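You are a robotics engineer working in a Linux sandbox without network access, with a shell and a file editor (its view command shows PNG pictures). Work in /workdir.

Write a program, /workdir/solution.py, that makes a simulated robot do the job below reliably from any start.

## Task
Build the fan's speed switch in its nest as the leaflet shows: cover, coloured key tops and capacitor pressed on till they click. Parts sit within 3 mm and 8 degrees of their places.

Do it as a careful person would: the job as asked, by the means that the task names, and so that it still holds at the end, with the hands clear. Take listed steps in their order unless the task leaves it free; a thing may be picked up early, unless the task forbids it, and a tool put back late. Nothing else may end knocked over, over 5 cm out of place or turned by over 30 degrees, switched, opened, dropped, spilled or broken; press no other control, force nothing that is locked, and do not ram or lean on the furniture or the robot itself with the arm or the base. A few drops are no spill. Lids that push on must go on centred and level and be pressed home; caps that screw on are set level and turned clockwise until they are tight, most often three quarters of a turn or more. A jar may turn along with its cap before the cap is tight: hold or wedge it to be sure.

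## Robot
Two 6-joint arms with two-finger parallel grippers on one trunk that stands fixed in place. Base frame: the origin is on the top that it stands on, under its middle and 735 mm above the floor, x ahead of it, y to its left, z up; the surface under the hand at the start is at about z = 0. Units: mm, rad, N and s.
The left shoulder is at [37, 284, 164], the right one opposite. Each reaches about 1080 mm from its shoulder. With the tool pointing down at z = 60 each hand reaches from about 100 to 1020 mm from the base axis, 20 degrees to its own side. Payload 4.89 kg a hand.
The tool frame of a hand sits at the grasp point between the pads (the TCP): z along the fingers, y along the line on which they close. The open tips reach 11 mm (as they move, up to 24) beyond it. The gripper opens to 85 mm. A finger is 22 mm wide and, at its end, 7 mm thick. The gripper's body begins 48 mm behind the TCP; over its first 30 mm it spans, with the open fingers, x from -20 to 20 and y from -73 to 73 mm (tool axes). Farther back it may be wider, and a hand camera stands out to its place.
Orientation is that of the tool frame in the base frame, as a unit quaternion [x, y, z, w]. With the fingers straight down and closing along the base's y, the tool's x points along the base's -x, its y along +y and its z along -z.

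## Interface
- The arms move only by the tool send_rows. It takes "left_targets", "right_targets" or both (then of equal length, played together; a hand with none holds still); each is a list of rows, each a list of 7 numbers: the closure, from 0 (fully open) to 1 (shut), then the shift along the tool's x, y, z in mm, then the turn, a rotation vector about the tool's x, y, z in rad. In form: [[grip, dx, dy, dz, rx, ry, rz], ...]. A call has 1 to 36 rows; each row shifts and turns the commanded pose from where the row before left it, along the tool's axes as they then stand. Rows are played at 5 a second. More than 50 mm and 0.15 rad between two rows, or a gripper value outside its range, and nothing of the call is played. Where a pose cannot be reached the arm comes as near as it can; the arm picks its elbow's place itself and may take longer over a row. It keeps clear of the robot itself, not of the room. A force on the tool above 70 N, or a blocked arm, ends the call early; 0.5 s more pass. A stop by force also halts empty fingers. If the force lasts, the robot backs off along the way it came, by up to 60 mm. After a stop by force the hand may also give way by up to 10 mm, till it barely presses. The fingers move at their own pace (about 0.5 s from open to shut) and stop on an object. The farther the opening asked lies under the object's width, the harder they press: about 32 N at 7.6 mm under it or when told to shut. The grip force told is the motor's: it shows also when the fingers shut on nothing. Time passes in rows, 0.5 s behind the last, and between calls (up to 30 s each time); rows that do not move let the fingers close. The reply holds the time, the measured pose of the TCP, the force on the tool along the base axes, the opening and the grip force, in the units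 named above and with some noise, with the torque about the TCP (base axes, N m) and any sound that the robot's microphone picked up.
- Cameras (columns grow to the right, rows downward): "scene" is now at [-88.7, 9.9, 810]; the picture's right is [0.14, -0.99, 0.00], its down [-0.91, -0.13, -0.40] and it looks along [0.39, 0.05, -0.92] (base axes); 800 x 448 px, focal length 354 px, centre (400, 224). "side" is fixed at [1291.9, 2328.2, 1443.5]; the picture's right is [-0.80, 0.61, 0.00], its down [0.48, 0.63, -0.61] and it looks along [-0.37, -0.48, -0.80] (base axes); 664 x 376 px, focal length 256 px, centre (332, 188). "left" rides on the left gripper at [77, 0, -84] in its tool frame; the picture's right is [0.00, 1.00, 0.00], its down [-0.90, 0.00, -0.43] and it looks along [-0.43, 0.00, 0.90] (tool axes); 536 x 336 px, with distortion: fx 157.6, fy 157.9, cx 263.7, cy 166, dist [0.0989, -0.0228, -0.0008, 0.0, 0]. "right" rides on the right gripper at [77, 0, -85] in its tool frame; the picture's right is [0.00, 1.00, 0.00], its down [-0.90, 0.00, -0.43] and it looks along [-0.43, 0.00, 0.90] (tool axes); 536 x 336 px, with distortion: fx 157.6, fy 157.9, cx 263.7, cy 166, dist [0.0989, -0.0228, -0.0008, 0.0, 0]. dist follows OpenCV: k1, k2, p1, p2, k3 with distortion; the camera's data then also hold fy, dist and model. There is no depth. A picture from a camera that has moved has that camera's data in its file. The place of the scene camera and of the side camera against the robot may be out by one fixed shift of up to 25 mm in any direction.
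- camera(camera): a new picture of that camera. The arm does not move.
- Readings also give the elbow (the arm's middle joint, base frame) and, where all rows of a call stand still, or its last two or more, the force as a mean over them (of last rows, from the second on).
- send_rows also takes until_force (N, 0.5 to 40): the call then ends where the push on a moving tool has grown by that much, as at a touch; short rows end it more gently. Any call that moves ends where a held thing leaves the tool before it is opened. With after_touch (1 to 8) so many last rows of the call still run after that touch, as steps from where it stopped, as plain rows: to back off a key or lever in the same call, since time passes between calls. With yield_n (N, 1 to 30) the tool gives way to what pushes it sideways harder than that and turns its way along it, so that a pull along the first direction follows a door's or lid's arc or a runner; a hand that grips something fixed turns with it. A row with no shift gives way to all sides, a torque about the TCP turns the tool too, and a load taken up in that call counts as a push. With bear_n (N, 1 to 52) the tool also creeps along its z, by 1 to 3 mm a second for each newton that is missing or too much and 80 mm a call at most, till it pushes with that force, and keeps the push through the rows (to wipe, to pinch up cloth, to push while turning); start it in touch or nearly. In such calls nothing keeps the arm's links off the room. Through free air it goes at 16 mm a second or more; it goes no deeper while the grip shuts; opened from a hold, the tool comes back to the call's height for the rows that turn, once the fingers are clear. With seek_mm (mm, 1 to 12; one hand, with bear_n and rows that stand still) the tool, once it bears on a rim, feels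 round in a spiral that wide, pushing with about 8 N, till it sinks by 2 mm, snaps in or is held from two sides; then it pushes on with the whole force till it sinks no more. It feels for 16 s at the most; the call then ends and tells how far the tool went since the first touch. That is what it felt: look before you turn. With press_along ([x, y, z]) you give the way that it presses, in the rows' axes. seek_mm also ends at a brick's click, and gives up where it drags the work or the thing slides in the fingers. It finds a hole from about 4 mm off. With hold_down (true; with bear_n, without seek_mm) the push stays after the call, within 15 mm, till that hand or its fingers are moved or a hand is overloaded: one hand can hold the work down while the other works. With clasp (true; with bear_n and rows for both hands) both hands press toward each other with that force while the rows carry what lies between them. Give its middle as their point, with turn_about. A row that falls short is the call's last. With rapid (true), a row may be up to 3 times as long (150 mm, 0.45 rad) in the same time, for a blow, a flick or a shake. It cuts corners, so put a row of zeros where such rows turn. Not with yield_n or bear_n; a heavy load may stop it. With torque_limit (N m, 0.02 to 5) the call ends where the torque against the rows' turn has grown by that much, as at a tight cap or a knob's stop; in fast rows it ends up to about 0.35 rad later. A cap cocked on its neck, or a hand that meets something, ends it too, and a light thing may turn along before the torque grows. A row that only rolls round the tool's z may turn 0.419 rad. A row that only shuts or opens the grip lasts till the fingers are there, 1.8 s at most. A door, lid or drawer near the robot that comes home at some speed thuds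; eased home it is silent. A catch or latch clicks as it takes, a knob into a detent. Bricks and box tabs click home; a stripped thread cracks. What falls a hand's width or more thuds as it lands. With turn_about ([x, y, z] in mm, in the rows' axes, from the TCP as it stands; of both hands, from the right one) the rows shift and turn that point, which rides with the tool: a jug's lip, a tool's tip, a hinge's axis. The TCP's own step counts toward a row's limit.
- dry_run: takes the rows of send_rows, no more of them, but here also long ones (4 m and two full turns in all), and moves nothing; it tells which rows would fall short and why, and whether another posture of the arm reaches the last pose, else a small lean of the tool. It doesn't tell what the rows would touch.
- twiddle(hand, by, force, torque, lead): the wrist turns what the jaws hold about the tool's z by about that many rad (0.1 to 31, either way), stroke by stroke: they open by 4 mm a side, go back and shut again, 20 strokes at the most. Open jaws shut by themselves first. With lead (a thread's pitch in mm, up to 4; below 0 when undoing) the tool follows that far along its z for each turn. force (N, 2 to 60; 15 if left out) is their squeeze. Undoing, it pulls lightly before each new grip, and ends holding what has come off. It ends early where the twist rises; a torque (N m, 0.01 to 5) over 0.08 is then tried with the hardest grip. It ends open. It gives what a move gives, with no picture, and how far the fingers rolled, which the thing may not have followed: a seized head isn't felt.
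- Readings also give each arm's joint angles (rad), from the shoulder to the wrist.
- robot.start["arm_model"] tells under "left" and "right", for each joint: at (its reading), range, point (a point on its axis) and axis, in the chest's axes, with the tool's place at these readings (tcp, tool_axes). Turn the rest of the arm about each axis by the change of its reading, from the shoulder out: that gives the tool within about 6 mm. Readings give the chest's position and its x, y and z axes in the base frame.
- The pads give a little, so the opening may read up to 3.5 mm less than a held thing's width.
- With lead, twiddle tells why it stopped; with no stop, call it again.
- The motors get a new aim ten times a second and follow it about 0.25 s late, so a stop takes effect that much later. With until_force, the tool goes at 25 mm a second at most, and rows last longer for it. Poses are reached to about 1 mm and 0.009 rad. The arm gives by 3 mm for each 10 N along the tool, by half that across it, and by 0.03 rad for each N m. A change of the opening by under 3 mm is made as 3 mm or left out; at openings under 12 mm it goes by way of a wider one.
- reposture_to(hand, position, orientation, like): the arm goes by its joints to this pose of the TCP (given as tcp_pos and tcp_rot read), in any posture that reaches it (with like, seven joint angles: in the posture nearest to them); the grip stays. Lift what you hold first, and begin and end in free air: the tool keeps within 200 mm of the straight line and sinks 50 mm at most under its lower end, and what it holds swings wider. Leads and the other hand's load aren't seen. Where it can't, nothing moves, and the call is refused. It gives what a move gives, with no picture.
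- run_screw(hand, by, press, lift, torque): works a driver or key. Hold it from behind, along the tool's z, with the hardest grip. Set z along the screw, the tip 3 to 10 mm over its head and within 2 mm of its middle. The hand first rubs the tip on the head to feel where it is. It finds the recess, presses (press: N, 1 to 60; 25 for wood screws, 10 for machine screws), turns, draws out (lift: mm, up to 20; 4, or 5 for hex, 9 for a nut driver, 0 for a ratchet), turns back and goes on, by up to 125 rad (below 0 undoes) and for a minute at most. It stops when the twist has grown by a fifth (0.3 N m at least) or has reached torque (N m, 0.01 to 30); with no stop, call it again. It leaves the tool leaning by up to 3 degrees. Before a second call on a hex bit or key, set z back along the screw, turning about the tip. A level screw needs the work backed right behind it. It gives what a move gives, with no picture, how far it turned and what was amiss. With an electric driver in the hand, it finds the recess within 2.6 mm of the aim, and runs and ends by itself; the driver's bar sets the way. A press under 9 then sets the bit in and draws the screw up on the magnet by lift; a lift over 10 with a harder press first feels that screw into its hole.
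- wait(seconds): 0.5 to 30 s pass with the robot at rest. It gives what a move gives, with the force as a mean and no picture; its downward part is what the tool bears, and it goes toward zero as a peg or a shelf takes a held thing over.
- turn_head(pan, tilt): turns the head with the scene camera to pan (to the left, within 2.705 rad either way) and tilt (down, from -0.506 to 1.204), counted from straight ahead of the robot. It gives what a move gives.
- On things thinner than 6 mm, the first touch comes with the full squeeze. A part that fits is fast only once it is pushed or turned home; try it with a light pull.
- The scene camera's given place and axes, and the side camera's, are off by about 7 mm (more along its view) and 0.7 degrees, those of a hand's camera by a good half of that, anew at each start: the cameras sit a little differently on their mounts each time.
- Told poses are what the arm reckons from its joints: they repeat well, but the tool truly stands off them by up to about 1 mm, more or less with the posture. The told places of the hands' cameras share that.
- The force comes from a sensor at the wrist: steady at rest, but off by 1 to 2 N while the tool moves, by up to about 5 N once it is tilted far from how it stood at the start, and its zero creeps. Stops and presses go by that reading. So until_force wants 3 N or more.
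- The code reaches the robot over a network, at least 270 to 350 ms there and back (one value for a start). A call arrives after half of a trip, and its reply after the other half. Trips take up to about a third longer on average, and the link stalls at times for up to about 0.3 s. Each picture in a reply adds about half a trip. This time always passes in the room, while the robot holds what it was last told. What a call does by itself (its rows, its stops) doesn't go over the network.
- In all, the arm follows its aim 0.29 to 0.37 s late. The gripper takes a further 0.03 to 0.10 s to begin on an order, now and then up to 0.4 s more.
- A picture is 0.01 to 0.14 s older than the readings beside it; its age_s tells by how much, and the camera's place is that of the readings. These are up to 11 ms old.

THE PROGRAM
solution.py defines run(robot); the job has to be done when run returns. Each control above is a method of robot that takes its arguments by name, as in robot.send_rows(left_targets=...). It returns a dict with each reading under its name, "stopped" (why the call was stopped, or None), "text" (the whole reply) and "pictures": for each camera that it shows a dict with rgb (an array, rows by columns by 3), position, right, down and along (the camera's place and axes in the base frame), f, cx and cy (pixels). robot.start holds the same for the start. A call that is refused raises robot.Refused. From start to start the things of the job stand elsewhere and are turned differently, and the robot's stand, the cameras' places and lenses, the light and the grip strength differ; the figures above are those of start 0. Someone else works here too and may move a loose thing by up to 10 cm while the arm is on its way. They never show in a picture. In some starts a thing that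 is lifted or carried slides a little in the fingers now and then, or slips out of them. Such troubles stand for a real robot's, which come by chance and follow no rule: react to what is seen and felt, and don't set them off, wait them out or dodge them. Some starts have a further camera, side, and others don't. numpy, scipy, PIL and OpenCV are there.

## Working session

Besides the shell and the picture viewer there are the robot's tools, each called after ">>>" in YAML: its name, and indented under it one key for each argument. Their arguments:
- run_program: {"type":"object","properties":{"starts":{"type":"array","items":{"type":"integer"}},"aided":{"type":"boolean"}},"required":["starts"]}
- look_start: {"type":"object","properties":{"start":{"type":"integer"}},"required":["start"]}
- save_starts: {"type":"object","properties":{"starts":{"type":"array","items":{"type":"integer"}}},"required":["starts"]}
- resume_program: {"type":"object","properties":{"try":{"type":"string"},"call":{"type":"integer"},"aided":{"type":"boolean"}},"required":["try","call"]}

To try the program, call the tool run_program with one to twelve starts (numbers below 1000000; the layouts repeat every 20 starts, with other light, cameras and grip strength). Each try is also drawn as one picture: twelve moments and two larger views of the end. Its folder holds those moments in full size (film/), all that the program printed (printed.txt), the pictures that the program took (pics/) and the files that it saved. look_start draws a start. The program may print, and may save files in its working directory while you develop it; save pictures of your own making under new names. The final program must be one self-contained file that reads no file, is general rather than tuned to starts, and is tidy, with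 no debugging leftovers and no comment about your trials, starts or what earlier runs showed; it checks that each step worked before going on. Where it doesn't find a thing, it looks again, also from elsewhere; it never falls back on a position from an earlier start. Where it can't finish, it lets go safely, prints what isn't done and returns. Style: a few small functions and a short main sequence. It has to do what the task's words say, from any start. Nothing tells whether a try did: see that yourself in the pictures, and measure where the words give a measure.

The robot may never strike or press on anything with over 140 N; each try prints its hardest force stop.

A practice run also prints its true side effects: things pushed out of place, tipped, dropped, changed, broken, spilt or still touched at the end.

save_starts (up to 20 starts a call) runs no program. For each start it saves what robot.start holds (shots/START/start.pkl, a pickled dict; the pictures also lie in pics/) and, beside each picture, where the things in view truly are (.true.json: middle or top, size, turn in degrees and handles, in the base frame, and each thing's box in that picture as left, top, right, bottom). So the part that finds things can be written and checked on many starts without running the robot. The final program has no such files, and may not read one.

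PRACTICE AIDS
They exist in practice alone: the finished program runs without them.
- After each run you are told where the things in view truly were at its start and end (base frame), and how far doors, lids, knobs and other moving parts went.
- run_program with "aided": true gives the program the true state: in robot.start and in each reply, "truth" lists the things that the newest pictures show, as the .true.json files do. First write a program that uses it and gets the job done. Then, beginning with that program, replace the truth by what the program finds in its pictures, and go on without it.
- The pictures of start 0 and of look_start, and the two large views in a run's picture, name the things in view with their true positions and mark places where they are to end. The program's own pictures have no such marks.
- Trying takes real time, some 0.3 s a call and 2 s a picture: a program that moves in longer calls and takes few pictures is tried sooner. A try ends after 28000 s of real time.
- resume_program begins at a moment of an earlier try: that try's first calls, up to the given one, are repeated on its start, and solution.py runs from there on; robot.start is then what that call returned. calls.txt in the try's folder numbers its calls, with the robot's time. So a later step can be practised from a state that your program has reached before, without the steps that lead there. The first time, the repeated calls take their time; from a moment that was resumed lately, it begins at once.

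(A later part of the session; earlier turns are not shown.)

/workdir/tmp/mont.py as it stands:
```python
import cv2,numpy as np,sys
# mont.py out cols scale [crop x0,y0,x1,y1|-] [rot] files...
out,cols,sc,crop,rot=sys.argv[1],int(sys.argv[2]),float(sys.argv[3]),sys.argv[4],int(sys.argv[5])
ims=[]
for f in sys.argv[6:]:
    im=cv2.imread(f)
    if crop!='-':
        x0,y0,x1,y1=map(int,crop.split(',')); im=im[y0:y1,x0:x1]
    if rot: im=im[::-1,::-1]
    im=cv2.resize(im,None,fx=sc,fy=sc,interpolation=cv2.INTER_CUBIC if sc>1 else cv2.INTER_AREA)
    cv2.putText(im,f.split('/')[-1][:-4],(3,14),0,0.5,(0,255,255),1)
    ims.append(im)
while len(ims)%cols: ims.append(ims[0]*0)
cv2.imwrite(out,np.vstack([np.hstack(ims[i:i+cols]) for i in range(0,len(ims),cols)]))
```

View /workdir/tmp/a.png

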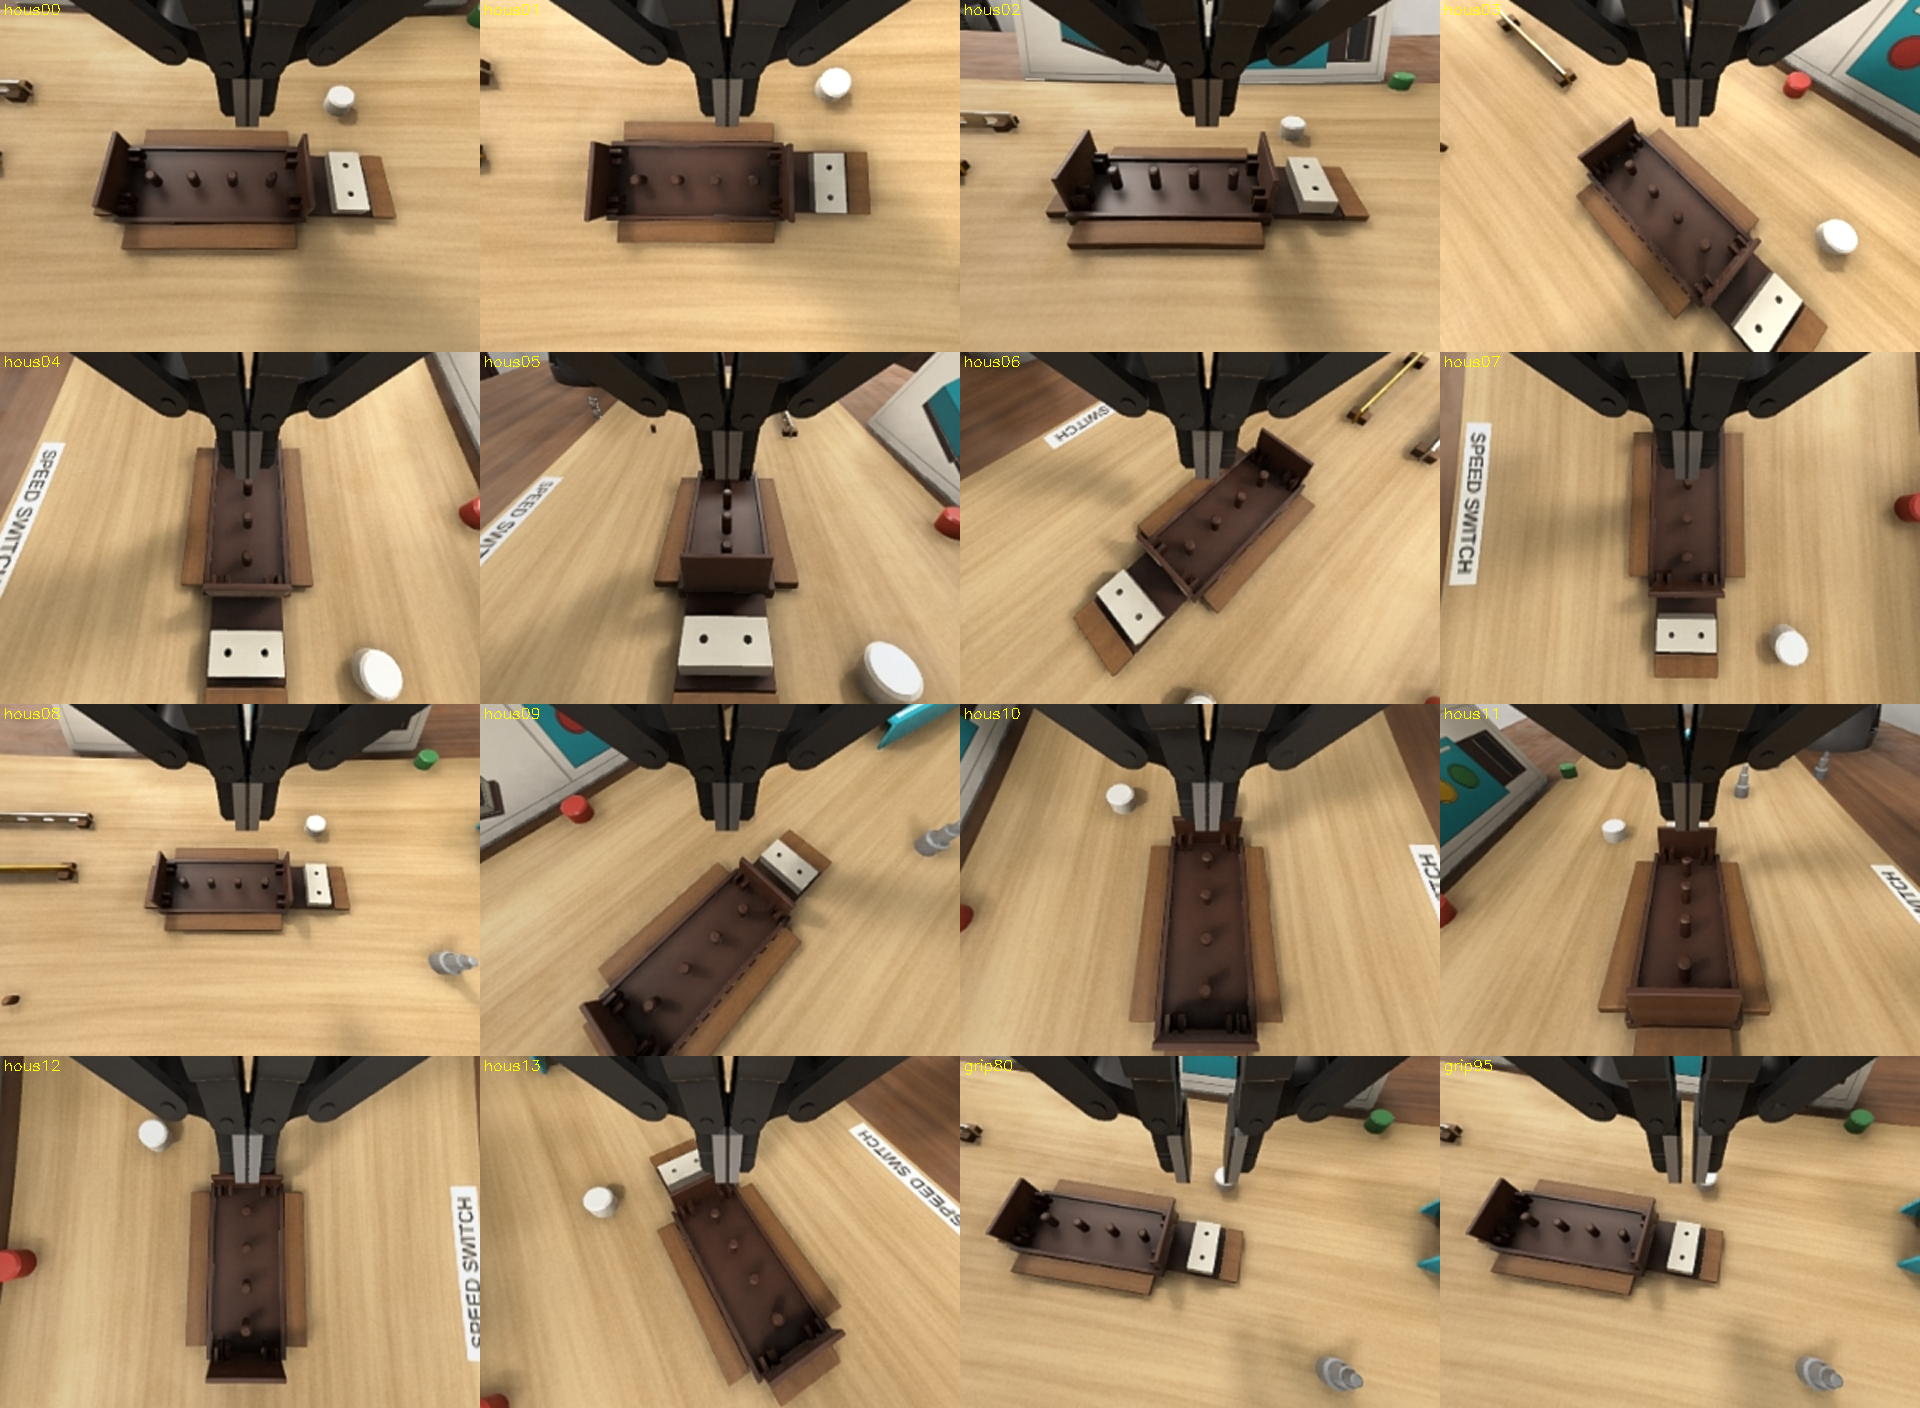

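```bash
cd /workdir; cat > tmp/vis0.py <<'E'
import numpy as np, cv2, pickle, glob
from scipy.spatial.transform import Rotation as Rot
from scipy.optimize import least_squares
np.set_printoptions(suppress=True,precision=2,linewidth=160)
class V:
    def __init__(s,f,use='cam'):
        d=pickle.load(open(f,'rb')); s.d=d; c=s.c=d['pic']; s.rgb=c['rgb']; s.name=f.split('/')[-1][:-4]
        C=np.array([c['right'],c['down'],c['along']]).T; s.C0=Rot.from_matrix(C).as_matrix(); s.o0=np.array(c['position'],float)
        M=Rot.from_euler('xyz',[-25.5,0,90],degrees=True).as_matrix()
        s.R=s.C0@M.T; s.p=d['p']
        if use=='tcp': s.o0=s.p+s.R@np.array([76.6,0,-84.7])
        s.cal(np.zeros(6))
    def cal(s,x):
        s.o=s.o0+s.R@x[:3]; s.C=s.C0@Rot.from_rotvec(np.radians(x[3:6])).as_matrix(); s.fs=1+(x[6]/100 if len(x)>6 else 0)
    def proj(s,P):
        q=(np.asarray(P,float)-s.o)@s.C; x=q[...,0]/q[...,2]; y=q[...,1]/q[...,2]; c=s.c
        k1,k2,p1,p2,k3=c['dist']; r2=x*x+y*y; g=1+k1*r2+k2*r2*r2+k3*r2**3
        xd=x*g+2*p1*x*y+p2*(r2+2*x*x); yd=y*g+p1*(r2+2*y*y)+2*p2*x*y
        return np.stack([s.fs*c['f']*xd+c['cx'],s.fs*c['fy']*yd+c['cy']],-1)
    def ortho(s,o,ex,ey,w,h,res,interp=cv2.INTER_CUBIC):
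        u,v=np.meshgrid((np.arange(int(w/res))+.5)*res-w/2,(np.arange(int(h/res))+.5)*res-h/2)
        uv=s.proj(np.array(o)+u[...,None]*np.array(ex)+v[...,None]*np.array(ey)).astype(np.float32)
        return cv2.remap(s.rgb,uv[...,0],uv[...,1],interp)
def holes(v):
    res=.25; o=np.array([310,-84,25.]); im=v.ortho(o,[1,0,0],[0,1,0],60,40,res).astype(float).mean(2)
    bh=cv2.morphologyEx(im,cv2.MORPH_BLACKHAT,cv2.getStructuringElement(cv2.MORPH_ELLIPSE,(27,27)))
    g=cv2.GaussianBlur(bh,(0,0),4); out=[]
    for k in range(2):
        j,i=np.unravel_index(g.argmax(),g.shape); cv2.circle(g,(int(i),int(j)),40,0,-1)
        yy,xx=np.mgrid[:g.shape[0],:g.shape[1]]; w=np.clip(bh-.25*bh[j,i],0,None)*((xx-i)**2+(yy-j)**2<14**2)
        out.append(o+[((w*xx).sum()/w.sum()+.5)*res-30,((w*yy).sum()/w.sum()+.5)*res-20,0])
    out.sort(key=lambda p:p[0]); return np.array(out)
E
cat > tmp/ba.py <<'E'
exec(open('tmp/vis0.py').read())
for use in ['cam','tcp']:
    vs=[V(f,use) for f in sorted(glob.glob('runs/003_start0/hous*.pkl'))]
    obs=[]
    for v in vs:
        h=holes(v); ok=abs(np.linalg.norm(h[0]-h[1])-18)<2
        if use=='cam': print(v.name,h.ravel(),ok)
        if ok: obs.append((v,v.proj(h)))
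    def res(x):
        out=[]
        for v,uv in obs:
            v.cal(x[6:]); out.append((v.proj(x[:6].reshape(2,3))-uv).ravel())
        return np.concatenate(out+[x[6:9]*0.02,x[9:12]*.1])
    r=least_squares(res,np.r_[301,-84,25,319,-84,25,np.zeros(6)],loss='soft_l1')
    print(use,r.x,np.sqrt(np.mean(r.fun**2))); print(r.fun[:-6].reshape(-1,4))
    print(np.sqrt(np.diag(np.linalg.inv(r.jac.T@r.jac)))*np.sqrt(np.mean(r.fun**2)))
E
python3 tmp/ba.py
```

```text
hous00 [298.53 -82.51  25.   316.52 -82.59  25.  ] True
hous01 [297.91 -83.16  25.   316.12 -83.42  25.  ] True
hous02 [298.91 -82.2   25.   316.64 -82.41  25.  ] True
hous03 [299.68 -84.22  25.   317.66 -84.4   25.  ] True
hous04 [301.48 -84.81  25.   319.48 -84.79  25.  ] True
hous05 [301.66 -83.84  25.   319.63 -84.02  25.  ] True
hous06 [303.17 -83.51  25.   321.24 -83.72  25.  ] True
hous07 [301.61 -85.76  25.   319.82 -85.88  25.  ] True
hous08 [298.35 -82.89  25.   316.18 -83.11  25.  ] True
hous09 [299.   -80.43  25.   317.11 -80.52  25.  ] True
hous10 [309.59 -90.27  25.   331.71 -65.02  25.  ] False
hous11 [309.47 -79.31  25.   309.51 -89.14  25.  ] False
hous12 [310.03 -80.2   25.   310.05 -69.87  25.  ] False
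hous13 [281.31 -68.35  25.   320.04 -79.32  25.  ] False
cam [301.5  -82.36  27.05 319.57 -82.39  27.02  -1.85  -0.03  -2.29  -0.21   0.24  -0.34] 0.09726728930608161
[[-0.18  0.04 -0.21  0.04]
 [ 0.05  0.03  0.2  -0.03]
 [ 0.08 -0.1   0.2  -0.07]
 [ 0.08 -0.16  0.06 -0.04]
 [-0.13  0.21 -0.18 -0.06]
 [ 0.    0.04  0.09  0.03]
 [ 0.03 -0.14  0.01 -0.07]
 [ 0.01  0.04  0.07 -0.  ]
 [-0.02 -0.04  0.06  0.08]
 [-0.07  0.14 -0.15  0.09]]
[0.11 0.11 0.11 0.1  0.12 0.1  0.21 0.16 0.28 0.06 0.06 0.09]
tcp [301.01 -82.    27.4  319.03 -82.03  27.34  -2.17  -0.38  -2.18  -0.09   0.36  -0.31] 0.1064643374979113
[[ 0.11  0.06  0.06  0.11]
 [-0.05 -0.04  0.11 -0.07]
 [-0.09  0.02  0.04  0.09]
 [-0.02 -0.07 -0.05  0.06]
 [ 0.26 -0.05  0.23 -0.32]
 [-0.21  0.07 -0.11  0.03]
 [-0.11 -0.13 -0.08 -0.  ]
 [ 0.04  0.19  0.11  0.17]
 [-0.11 -0.12 -0.03  0.01]
 [-0.01  0.03 -0.05 -0.  ]]
[0.12 0.12 0.12 0.11 0.13 0.11 0.23 0.17 0.31 0.07 0.06 0.1 ]
```

```bash
cd /workdir; cat >> tmp/vis0.py <<'E'
def grid(im,o0,o1,w,h,res,step=10,flip0=1,flip1=1):
    im=np.ascontiguousarray(im)
    for a in np.arange(np.ceil((o0-w/2)/step)*step,o0+w/2,step):
        x=int(round((flip0*(a-o0)+w/2)/res-.5)); cv2.line(im,(x,0),(x,6),(0,255,0),1); cv2.putText(im,str(int(a)),(x-10,18),0,.4,(0,255,0),1)
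        for b in np.arange(np.ceil((o1-h/2)/step)*step,o1+h/2,step):
            y=int(round((flip1*(b-o1)+h/2)/res-.5)); cv2.circle(im,(x,y),1,(0,255,0),-1)
    for b in np.arange(np.ceil((o1-h/2)/step)*step,o1+h/2,step):
        y=int(round((flip1*(b-o1)+h/2)/res-.5)); cv2.putText(im,str(int(b)),(0,y+4),0,.4,(0,255,0),1)
    return im
def gam(im,g=.6): return (255*(np.clip(im,0,255)/255.)**g).astype(np.uint8)
E
cat > tmp/sw.py <<'E'
exec(open('tmp/vis0.py').read())
vs=[V(f,'tcp') for f in sorted(glob.glob('runs/003_start0/hous*.pkl'))+sorted(glob.glob('runs/002_start0/hous*.pkl'))]
for v in vs: v.cal(np.array([-2.17,-0.38,-2.18,-0.09,0.36,-0.31]))
out=[]
for z in [16,20,24,28]:
    ims=np.array([v.ortho([310,-20,z],[0,-1,0],[-1,0,0],190,80,.2) for v in vs]).astype(float)
    out.append(grid(gam(np.median(ims,0)),-20,0,190,80,.2,10,-1,-1)); cv2.putText(out[-1],f'z={z}',(40,40),0,.7,(255,255,0),2)
cv2.imwrite('tmp/a.png',np.vstack([np.hstack(out[:2]),np.hstack(out[2:])])[:,:,::-1])
out=[]
for k,x in [(2,310),(2,286)]:
    out.append(grid(gam(vs[k].ortho([x,-20,30],[0,-1,0],[0,0,-1],190,50,.2)),-20,30,190,50,.2,10,-1,-1))
cv2.imwrite('tmp/a.png',np.vstack([cv2.imread('tmp/a.png'),np.hstack(out)[:,:,::-1]]))
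E
python3 tmp/sw.py
```

```text
(no output)
```

View /workdir/tmp/a.png

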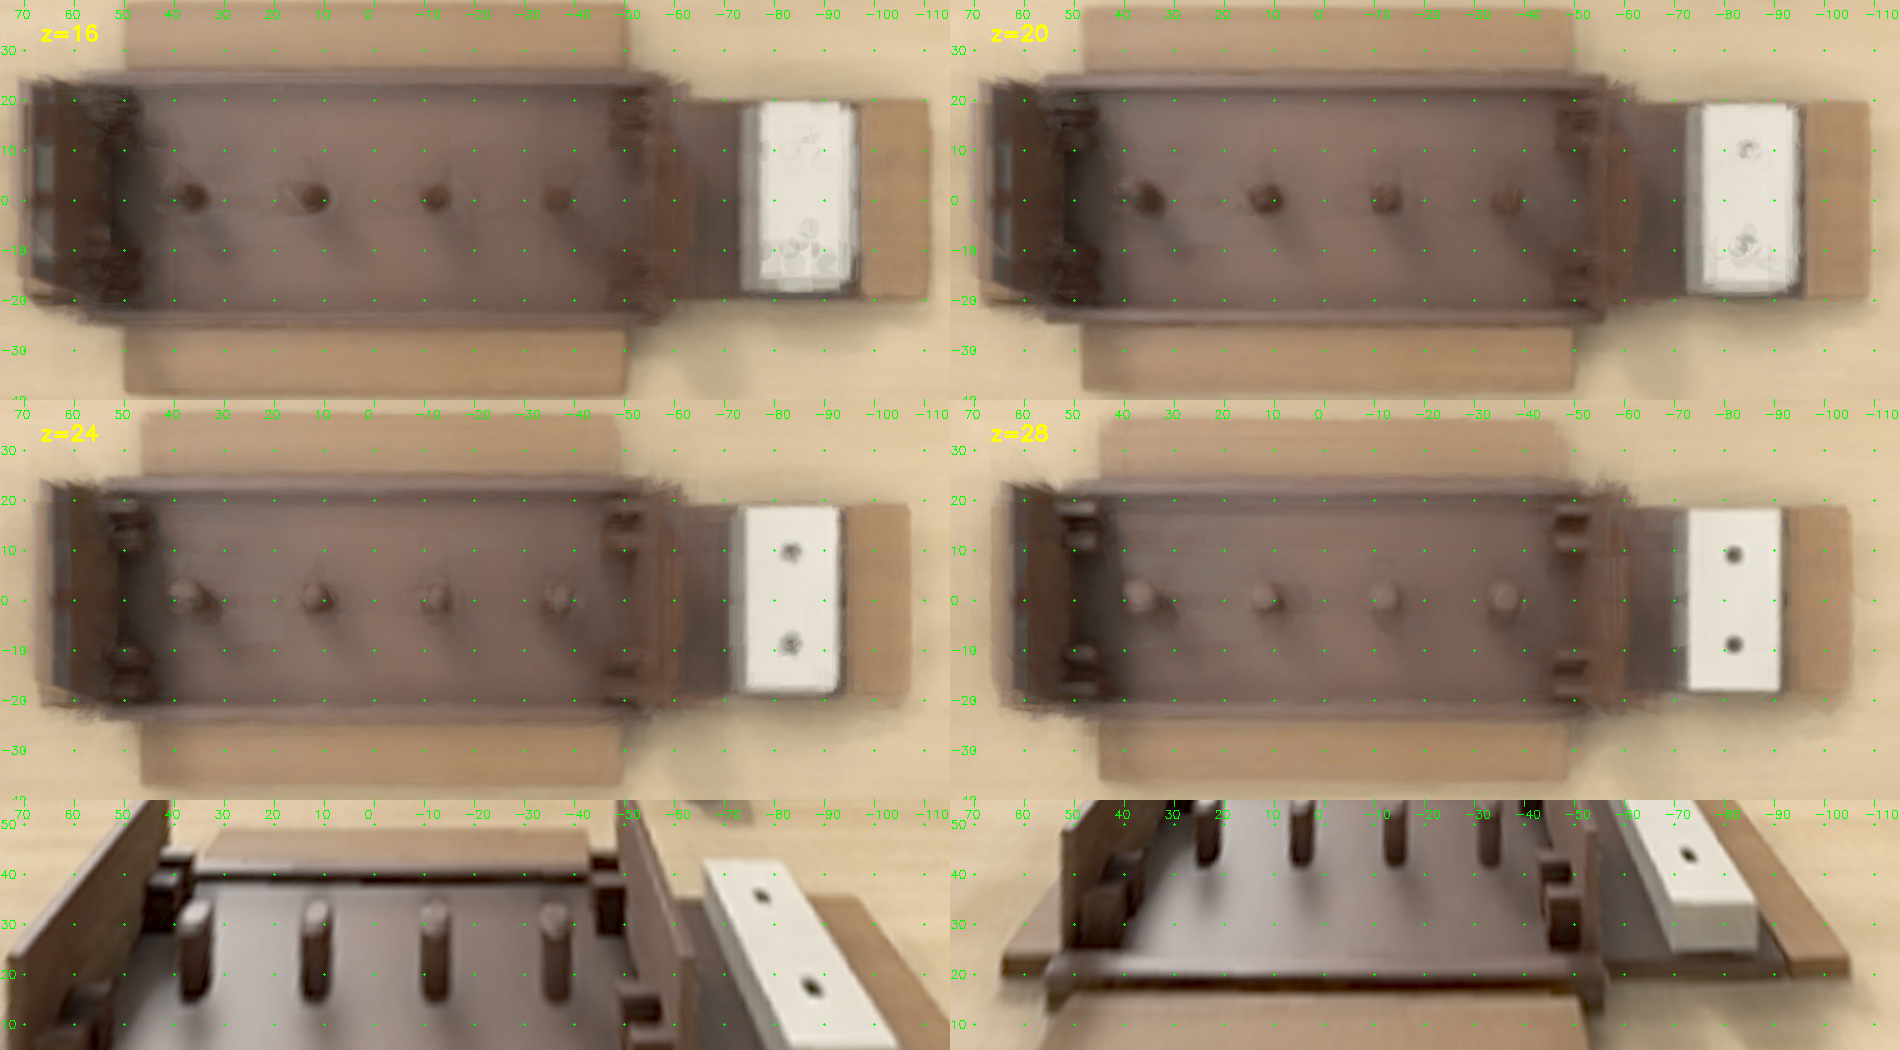

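```bash
cd /workdir; cat > tmp/lib1.py <<'E'
import numpy as np, cv2, pickle, time
from scipy.spatial.transform import Rotation as Rot
np.set_printoptions(suppress=True,precision=2,linewidth=160)
DOWN = np.diag([-1.0, 1.0, -1.0])
UP=np.array([0,0,1.])
def down(yaw=0.0, pitch=0.0):
    return Rot.from_euler('z', yaw, degrees=True).as_matrix() @ DOWN @ Rot.from_euler('y', pitch, degrees=True).as_matrix()
class Arm:
    def __init__(s, robot, name):
        s.robot, s.name = robot, name
        s.take(robot.start); s.cp, s.cR = s.p, s.R
        s.grip = 1.0 if robot.start[name+'_finger_force']>5 else max(0,1-s.gap/85)
    def take(s, r):
        s.r = r
        s.p = np.array(r[s.name+'_tcp_pos'], float)
        s.R = Rot.from_quat(r[s.name+'_tcp_rot']).as_matrix()
        s.f = np.array(r[s.name+'_ft_force'], float)
        s.gap = r[s.name+'_finger_gap']
        return r
    def send(s, rows, **kw):
        r=s.take(s.robot.send_rows(**{s.name+'_targets': [[float(x) for x in r] for r in rows]}, **kw))
        for w in rows:
            s.cp=s.cp+s.cR@np.array(w[1:4],float); s.cR=s.cR@Rot.from_rotvec(w[4:]).as_matrix()
        extra=[l for l in r['text'].split('\n') if not l.startswith(('t:','left_','right_','chest','head','left joints','right joints'))]
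        if extra: print('   >>',extra)
        if r['stopped'] or extra or kw.get('bear_n') or np.linalg.norm(s.cp-s.p)>1.5: s.cp,s.cR=s.p,s.R
        return r
    def rows(s, p, R, step=40, turn=0.14):
        p0, R0 = s.cp, s.cR
        rv = Rot.from_matrix(R0.T @ R).as_rotvec()
        n = int(max(1, np.ceil(np.linalg.norm(p-p0)/step), np.ceil(np.linalg.norm(rv)/turn)))
        return [[s.grip, *((R0 @ Rot.from_rotvec(rv*i/n).as_matrix()).T @ (p-p0)/n), *(rv/n)] for i in range(n)]
    def go(s, p, R=None, step=40, **kw):
        R = s.cR if R is None else R
        rows = s.rows(np.array(p, float), R, step)
        for i in range(0, len(rows), 36):
            r = s.send(rows[i:i+36], **kw)
            if r['stopped']: break
        return r
    def fine(s,p,R=None):
        p=np.array(p,float); s.go(p+3*UP,R)
        for k in range(4):
            s.go(p); e=s.p-p; e[2]=0
            s.cp=s.cp+e
            if np.abs(e).max()<.25: break
            s.go(p+3*UP)
    def jaws(s, gap):
        s.grip = float(np.clip(1-gap/85,0,1))
        return s.send([[s.grip,0,0,0,0,0,0]])
    def rest(s,t=.5):
        s.take(s.robot.wait(seconds=t)); return s.f
    def look(s, tag=None):
        r = s.robot.camera(camera=s.name)
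        pic = r['pictures'][s.name]
        if tag: pickle.dump(dict(pic=pic, r=s.r, p=s.p, R=s.R, truth=r.get('truth')), open(tag+'.pkl','wb')); cv2.imwrite(tag+'.png', pic['rgb'][:,:,::-1])
        s.truth=r.get('truth')
        return pic
def aim(target, dist, Rt, ang):
    a=np.radians(ang); d=Rt@np.array([np.sin(a),0,np.cos(a)])
    return np.array(target)-d*dist-Rt@np.array([77,0,-84.])
E
cat tmp/lib1.py > solution.py; cat >> solution.py <<'E'
def run(robot):
    L, R = Arm(robot,'left'), Arm(robot,'right')
    L.go([450,300,330], down())
    R.go([380,-150,300], down())
    R.go([240,-60,80], down(0))
    for gap in [85,60,40,20,8]:
        R.jaws(gap); f0=R.rest(); R.go([240,-60,42]); r=R.go([240,-60,15],step=1,until_force=3); f=R.rest(); print(gap,R.gap,R.p,f-f0,r['stopped']); R.go([240,-60,60])
    # left hand as a viewer: camera on top, pointing toward -y
    V=down(90,75)
    print(V)
    S=np.array([340,-30,230.])
    L.go([400,200,250],down(90,0)); L.jaws(0)
    L.go(aim(S,160,V,-15),V); L.go(aim(S,62,V,-10),V)
    def show(tag,tip):
        R.go([R.p[0],R.p[1],120]); R.go(S+[0,-60,tip],down(0)); R.go(S+[0,0,tip],down(0)); L.look(tag+'_side'); R.look(tag+'_own')
        T=Rot.from_euler('x',60,degrees=True).as_matrix()@down(0)
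        R.go(S-T[:,2]*tip,T); L.look(tag+'_under'); R.go(S+[0,-80,tip],down(0))
    for tag,xy,z,gap,tip in [('plunger',(250,-172),58,30,30),('key',(374,-89),40,35,22)]:
        R.go([*xy,120],down(0)); R.jaws(gap); R.fine([*xy,z]); r=R.jaws(0); print(tag,R.gap,r['right_finger_force'])
        show(tag,tip)
        R.go([*xy,120],down(0)); R.fine([*xy,z+2]); R.go([*xy,z]); R.jaws(gap); R.go([*xy,120])
    xy=(341,-296); R.go([*xy,120],down(78)); R.jaws(75); R.fine([*xy,42]); r=R.jaws(0); print('cover',R.gap,r['right_finger_force'])
    R.go([*xy,140]); L.go(aim(S,80,V,-10),V)
    R.go(S+[0,-90,20],down(90)); R.go(S+[0,-40,20],down(90)); L.look('cover_end'); R.look('cover_own')
    T=Rot.from_euler('x',60,degrees=True).as_matrix()@down(90)
    R.go(S+[0,-20,0]-T[:,2]*20,T); L.look('cover_under'); R.go(S+[0,-110,20],down(90))
    R.go([*xy,120],down(78)); R.go([*xy,42]); R.jaws(75); R.go([*xy,120]); R.look()
    R.go([380,-300,250],down(0))
    L.go([340,120,280],down(45,30)); L.go([400,120,250],down(0,0))
    # leaflet, close
    for i,(y,x,z) in enumerate([(40,570,195),(-60,570,195),(-160,570,195),(135,570,195),(135,535,120),(-60,535,120)]):
        T=down(0,-72); L.go(aim([x,y,z],130,T,15),T); L.look(f'leaf{i}')
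    L.go([400,120,250],down(0,0))
E
```

```text
(no output)
```

>>> run_program:
  starts: [0]
  aided: true

```text
start 0: the program ran to its end; ended at 216 s after 138 calls; force stops 0; side effects: none; picture: runs/005_start0/film.png
truly, at the start (base frame, mm): latch bar middle [380.0, 190.0, 19.0], turned -90.0 degrees; contact strip middle [325.0, 190.0, 19.0], turned -90.0 degrees; key plunger middle [250.0, -172.0, 29.0], turned 89.0 degrees; key plunger middle [192.0, -260.0, 29.0], turned 62.0 degrees; key plunger middle [133.0, -248.0, 17.0], turned 116.0 degrees; key plunger middle [198.0, -384.0, 29.0], turned 132.0 degrees; red key top middle [459.0, -2.0, 19.0], turned -1.0 degrees; white key top middle [374.0, -89.0, 19.0], turned 12.0 degrees; yellow key top middle [402.0, -308.0, 19.0], turned -100.0 degrees; green key top middle [461.0, -220.0, 19.0], turned -9.0 degrees; switch cover middle [341.0, -296.0, 25.0], turned 78.0 degrees; run capacitor middle [392.0, 305.0, 20.0], turned 9.0 degrees; speed switch leaflet middle [586.0, -13.0, 133.0], turned -89.0 degrees; switch housing middle [310.0, -20.0, 29.0], turned -90.0 degrees; speed switch board middle [310.0, 0.0, 11.0], turned -90.0 degrees
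truly, at the end (base frame, mm): latch bar middle [380.0, 190.0, 19.0], turned -90.0 degrees; contact strip middle [325.0, 190.0, 19.0], turned -90.0 degrees; key plunger middle [249.0, -173.0, 29.0], turned 89.0 degrees; key plunger middle [192.0, -260.0, 29.0], turned 62.0 degrees; key plunger middle [133.0, -248.0, 17.0], turned 116.0 degrees; key plunger middle [198.0, -384.0, 29.0], turned 132.0 degrees; red key top middle [459.0, -2.0, 19.0], turned -1.0 degrees; white key top middle [373.0, -90.0, 19.0], turned 12.0 degrees; yellow key top middle [402.0, -308.0, 19.0], turned -100.0 degrees; green key top middle [461.0, -220.0, 19.0], turned -9.0 degrees; switch cover middle [342.0, -295.0, 25.0], turned 78.0 degrees; run capacitor middle [392.0, 305.0, 20.0], turned 9.0 degrees; speed switch leaflet middle [586.0, -13.0, 133.0], turned -89.0 degrees; speed switch board middle [310.0, 0.0, 11.0], turned -90.0 degrees; switch housing middle [310.0, -20.0, 29.0], turned -90.0 degrees
   >> ["stopped in row 22 (right hand): the force on the tool changed by as much as was asked; the commanded pose now lies on the row's line, as far along as the tool got"]
85 85.3 [240.2 -58.8  22.9] [-0.3 -0.2  0.1] stopped in row 22 (right hand): the force on the tool changed by as much as was asked; the commanded pose now lies on the row's line, as far along as the tool got
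   >> ["stopped in row 13 (right hand): the force on the tool changed by as much as was asked; the commanded pose now lies on the row's line, as far along as the tool got"]
60 60.1 [240.  -60.1  31. ] [-0.1  0.1  0.6] stopped in row 13 (right hand): the force on the tool changed by as much as was asked; the commanded pose now lies on the row's line, as far along as the tool got
   >> ["stopped in row 10 (right hand): the force on the tool changed by as much as was asked; the commanded pose now lies on the row's line, as far along as the tool got"]
40 40.0 [240.3 -60.   34.5] [0.2 0.3 0.6] stopped in row 10 (right hand): the force on the tool changed by as much as was asked; the commanded pose now lies on the row's line, as far along as the tool got
   >> ["stopped in row 8 (right hand): the force on the tool changed by as much as was asked; the commanded pose now lies on the row's line, as far along as the tool got"]
20 20.0 [239.6 -60.7  35.9] [-0.3 -0.1  0.9] stopped in row 8 (right hand): the force on the tool changed by as much as was asked; the commanded pose now lies on the row's line, as far along as the tool got
   >> ["stopped in row 8 (right hand): the force on the tool changed by as much as was asked; the commanded pose now lies on the row's line, as far along as the tool got"]
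8 8.4 [240.  -60.1  36.2] [0.1 0.3 0.7] stopped in row 8 (right hand): the force on the tool changed by as much as was asked; the commanded pose now lies on the row's line, as far along as the tool got
[[-0.   -1.   -0.  ]
 [-0.26  0.   -0.97]
 [ 0.97  0.   -0.26]]
plunger 9.9 31.9
key 18.8 31.9
cover 50.0 31.6
```

```bash
cd /workdir; R=runs/005_start0; python3 tmp/mont.py tmp/a.png 3 2.6 148,30,388,230 0 $R/plunger_*.png $R/key_*.png $R/cover_*.png; python3 tmp/mont.py tmp/b.png 3 1.6 68,0,468,210 1 $R/leaf?.png
```

```text
(no output)
```

View /workdir/tmp/a.png

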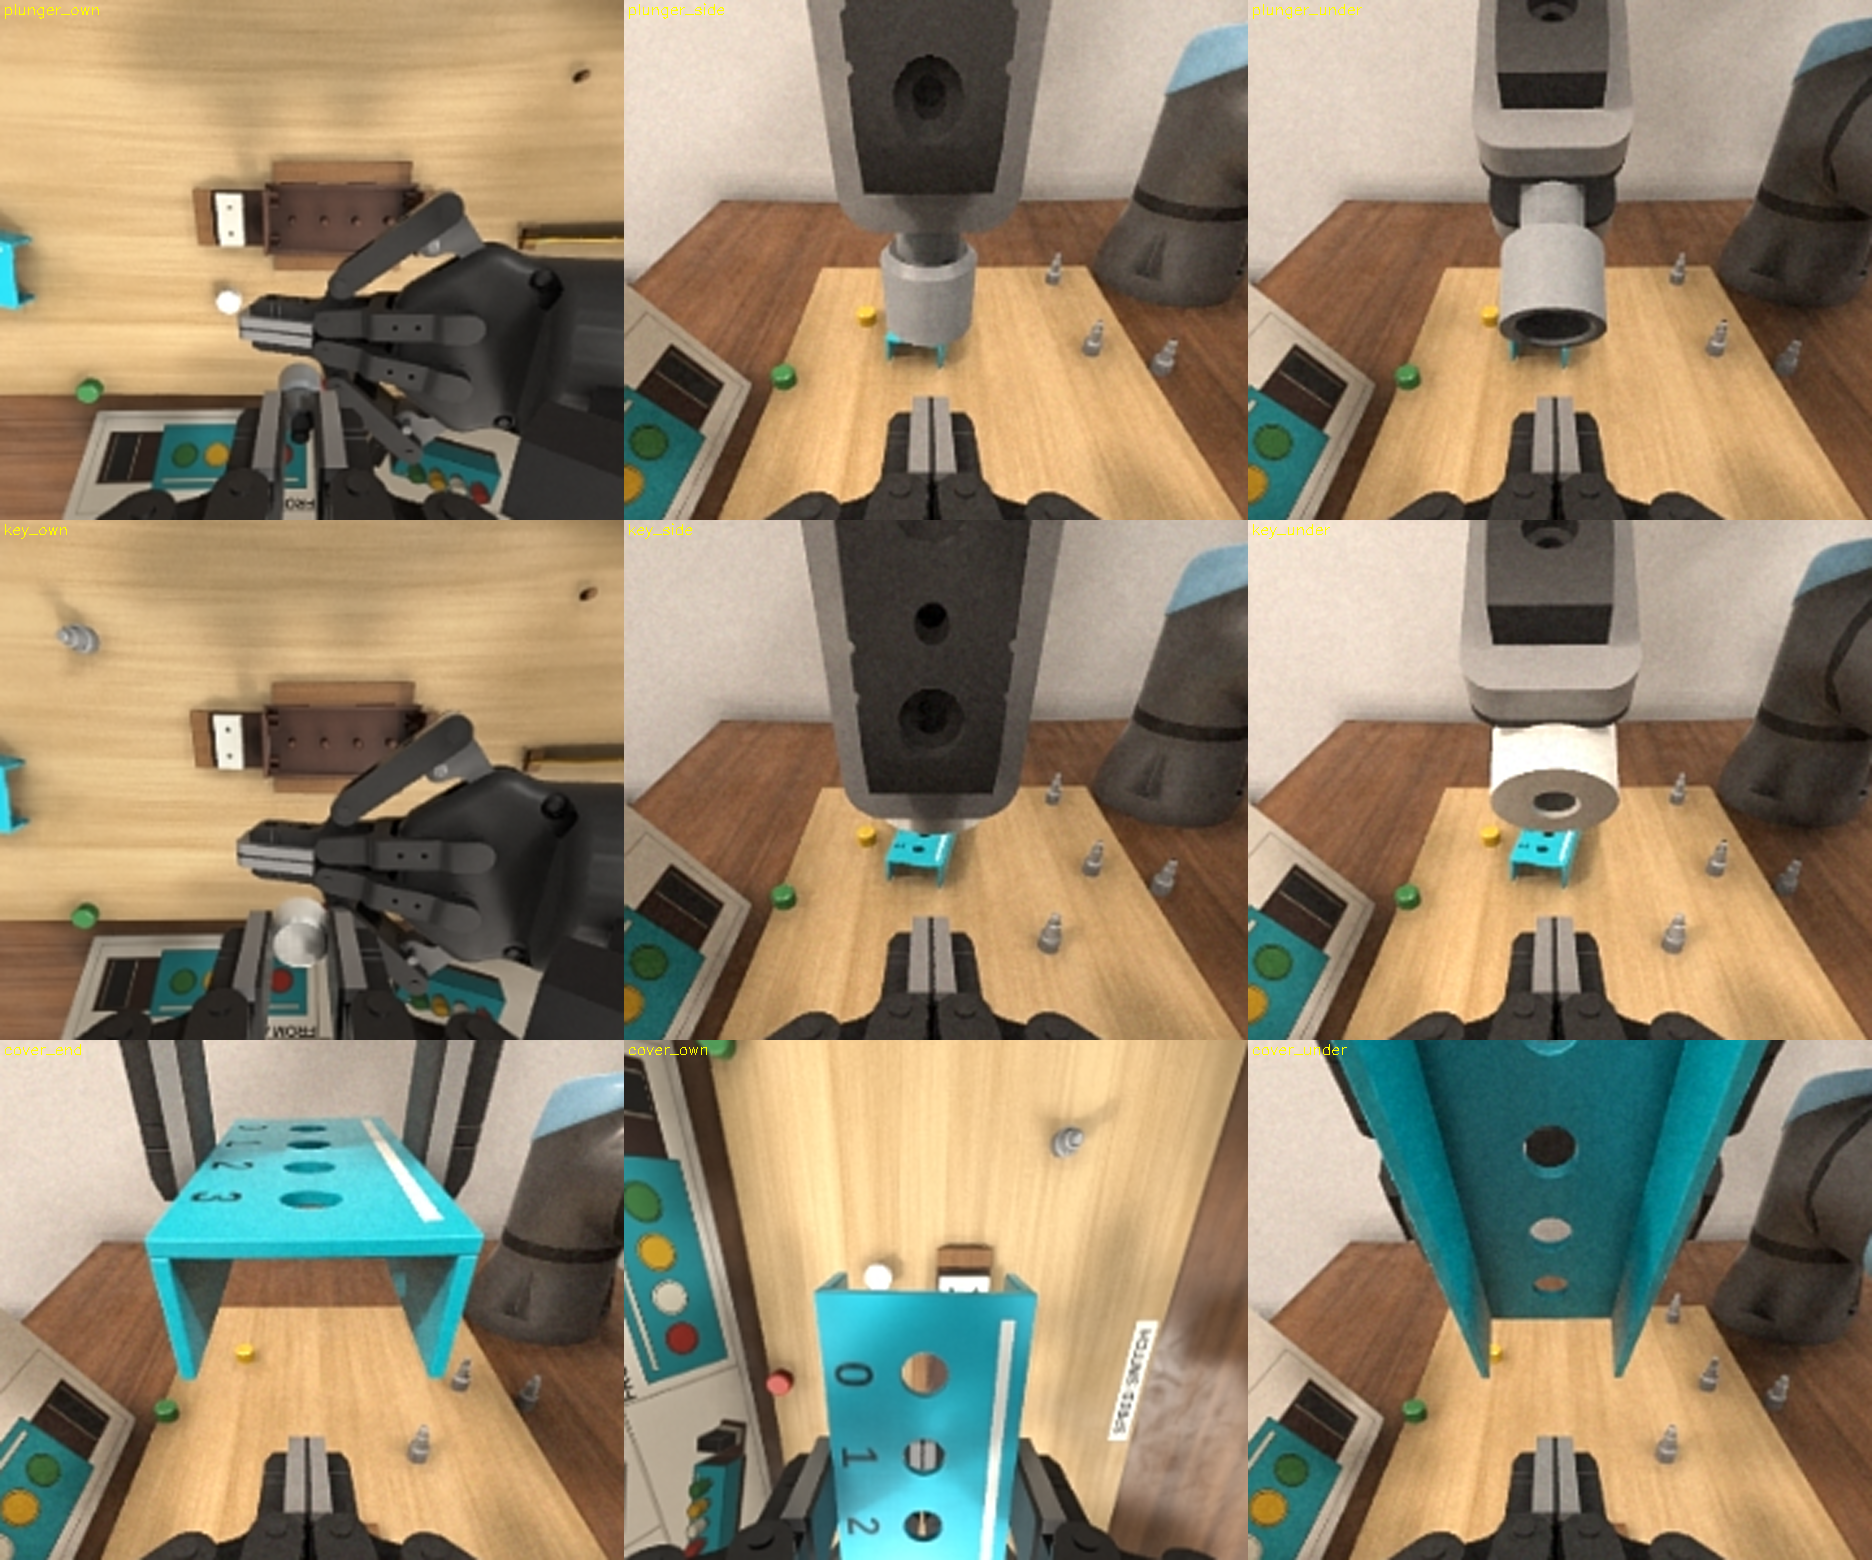

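View /workdir/tmp/b.png

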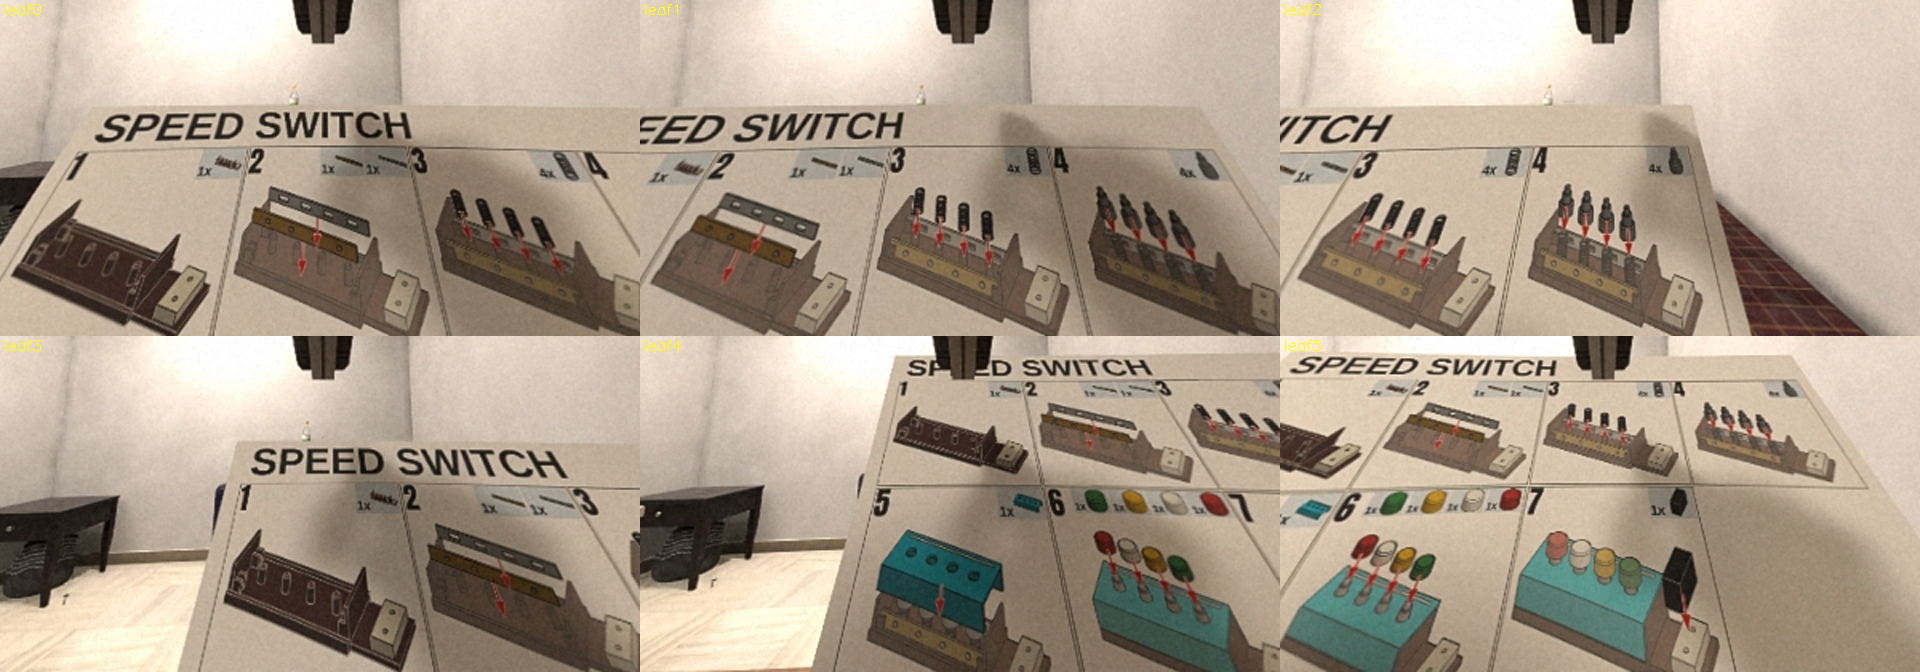

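```bash
cd /workdir; cat tmp/lib1.py > solution.py; cat >> solution.py <<'E'
def path(a,poses):
    p0,R0=a.cp,a.cR; rows=[]
    for p,R in poses:
        rows.append([a.grip,*(R0.T@(np.array(p)-p0)),*Rot.from_matrix(R0.T@R).as_rotvec()]); p0,R0=np.array(p,float),R
    t=a.robot.dry_run(**{a.name+'_targets':[[float(x) for x in r] for r in rows]})['text']
    return t
def code(t):
    if 'every row' in t: return '.'
    if 'row 1:' in t or 'row 1 ' in t: return '1'
    return 'B' if 'body' in t else 'x'
def run(robot):
    L, R = Arm(robot,'left'), Arm(robot,'right')
    L.go([400,330,330], down()); R.go([380,-400,330], down()); L.jaws(30); R.jaws(30)
    texts=set()
    for az in [-25,-70]:
        u=np.array([np.cos(np.radians(az)),np.sin(np.radians(az)),0])
        for pitch,rel in [(0,0),(0,90),(0,-90),(15,0),(25,0),(35,0),(45,0),(35,35),(35,-35),(45,60),(45,-60)]:
            s=''
            for d in range(110,300,20):
                p=np.array([60,420,50.])+u*d; T=down(az+rel,pitch)
                t=path(L,[(p+u*(330-d)+[0,0,70],T),(p+[0,0,60],T),(p,T)]); s+=code(t); texts.add(t.split('(')[-1].split(';')[0][7:])
            print(az,pitch,rel,s)
    print(texts)
    for name,p in [('s1',(182,370)),('s2',(132,220)),('s3',(234,389))]:
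        print(name,path(R,[((350,0,200),down(45)),((*p,120),down(90)),((*p,50),down(90))]))
    for yaw in [-180,-150,-135,-120,-90,0,90,120,135,150,180]:
        print(yaw,[code(path(a,[((310,-20,120),down(yaw/2)),((310,-20,60),down(yaw))])) for a in (L,R)])
E
```

```text
(no output)
```

>>> run_program:
  starts: [0]
  aided: true

```text
start 0: the program ran to its end; ended at 100 s after 249 calls; force stops 0; side effects: none; picture: runs/006_start0/film.png
truly, at the start (base frame, mm): latch bar middle [380.0, 190.0, 19.0], turned -90.0 degrees; contact strip middle [325.0, 190.0, 19.0], turned -90.0 degrees; key plunger middle [250.0, -172.0, 29.0], turned 89.0 degrees; key plunger middle [192.0, -260.0, 29.0], turned 62.0 degrees; key plunger middle [133.0, -248.0, 17.0], turned 116.0 degrees; key plunger middle [198.0, -384.0, 29.0], turned 132.0 degrees; red key top middle [459.0, -2.0, 19.0], turned -1.0 degrees; white key top middle [374.0, -89.0, 19.0], turned 12.0 degrees; yellow key top middle [402.0, -308.0, 19.0], turned -100.0 degrees; green key top middle [461.0, -220.0, 19.0], turned -9.0 degrees; switch cover middle [341.0, -296.0, 25.0], turned 78.0 degrees; run capacitor middle [392.0, 305.0, 20.0], turned 9.0 degrees; speed switch leaflet middle [586.0, -13.0, 133.0], turned -89.0 degrees; switch housing middle [310.0, -20.0, 29.0], turned -90.0 degrees; speed switch board middle [310.0, 0.0, 11.0], turned -90.0 degrees
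truly, at the end (base frame, mm): latch bar middle [380.0, 190.0, 19.0], turned -90.0 degrees; contact strip middle [325.0, 190.0, 19.0], turned -90.0 degrees; key plunger middle [250.0, -172.0, 29.0], turned 89.0 degrees; key plunger middle [192.0, -260.0, 29.0], turned 62.0 degrees; key plunger middle [133.0, -248.0, 17.0], turned 116.0 degrees; key plunger middle [198.0, -384.0, 29.0], turned 132.0 degrees; red key top middle [459.0, -2.0, 19.0], turned -1.0 degrees; white key top middle [374.0, -89.0, 19.0], turned 12.0 degrees; yellow key top middle [402.0, -308.0, 19.0], turned -100.0 degrees; green key top middle [461.0, -220.0, 19.0], turned -9.0 degrees; switch cover middle [341.0, -296.0, 25.0], turned 78.0 degrees; run capacitor middle [392.0, 305.0, 20.0], turned 9.0 degrees
-25 0 0 BBBBBB....
-25 0 90 BBBBBB....
-25 0 -90 BBBBBB....
-25 15 0 BBB.......
-25 25 0 BB........
-25 35 0 B.........
-25 45 0 B.........
-25 35 35 BBB.......
-25 35 -35 B.........
-25 45 60 BBB.......
-25 45 -60 BB........
-70 0 0 BBBBBB....
-70 0 90 BBBBBB....
-70 0 -90 BBBBBB....
-70 15 0 BBB.......
-70 25 0 BB........
-70 35 0 B.........
-70 45 0 B.........
-70 35 35 BBB.......
-70 35 -35 B.........
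-70 45 60 BBB.......
-70 45 -60 BB........
{'ow is in reach', "the arm would meet the robot's body"}
s1 right hand would fall short: row 2, 3 (row 2: the arm would meet the other arm; short by 91.0 mm and 0.175 rad; no clear posture reaches the last pose from here; it does with the tool turned by [0.0, 0.262, 0.0] rad about the base axes)
s2 right hand would fall short: row 2, 3 (row 2: the arm would meet the other arm; short by 50.0 mm and 0.122 rad; no clear posture reaches the last pose from here)
s3 every row is in reach
-180 ['.', 'x']
-150 ['.', 'x']
-135 ['.', '.']
-120 ['.', '.']
-90 ['.', '.']
0 ['.', '.']
90 ['.', '.']
120 ['.', '.']
135 ['x', '.']
150 ['x', '.']
180 ['x', '.']
```

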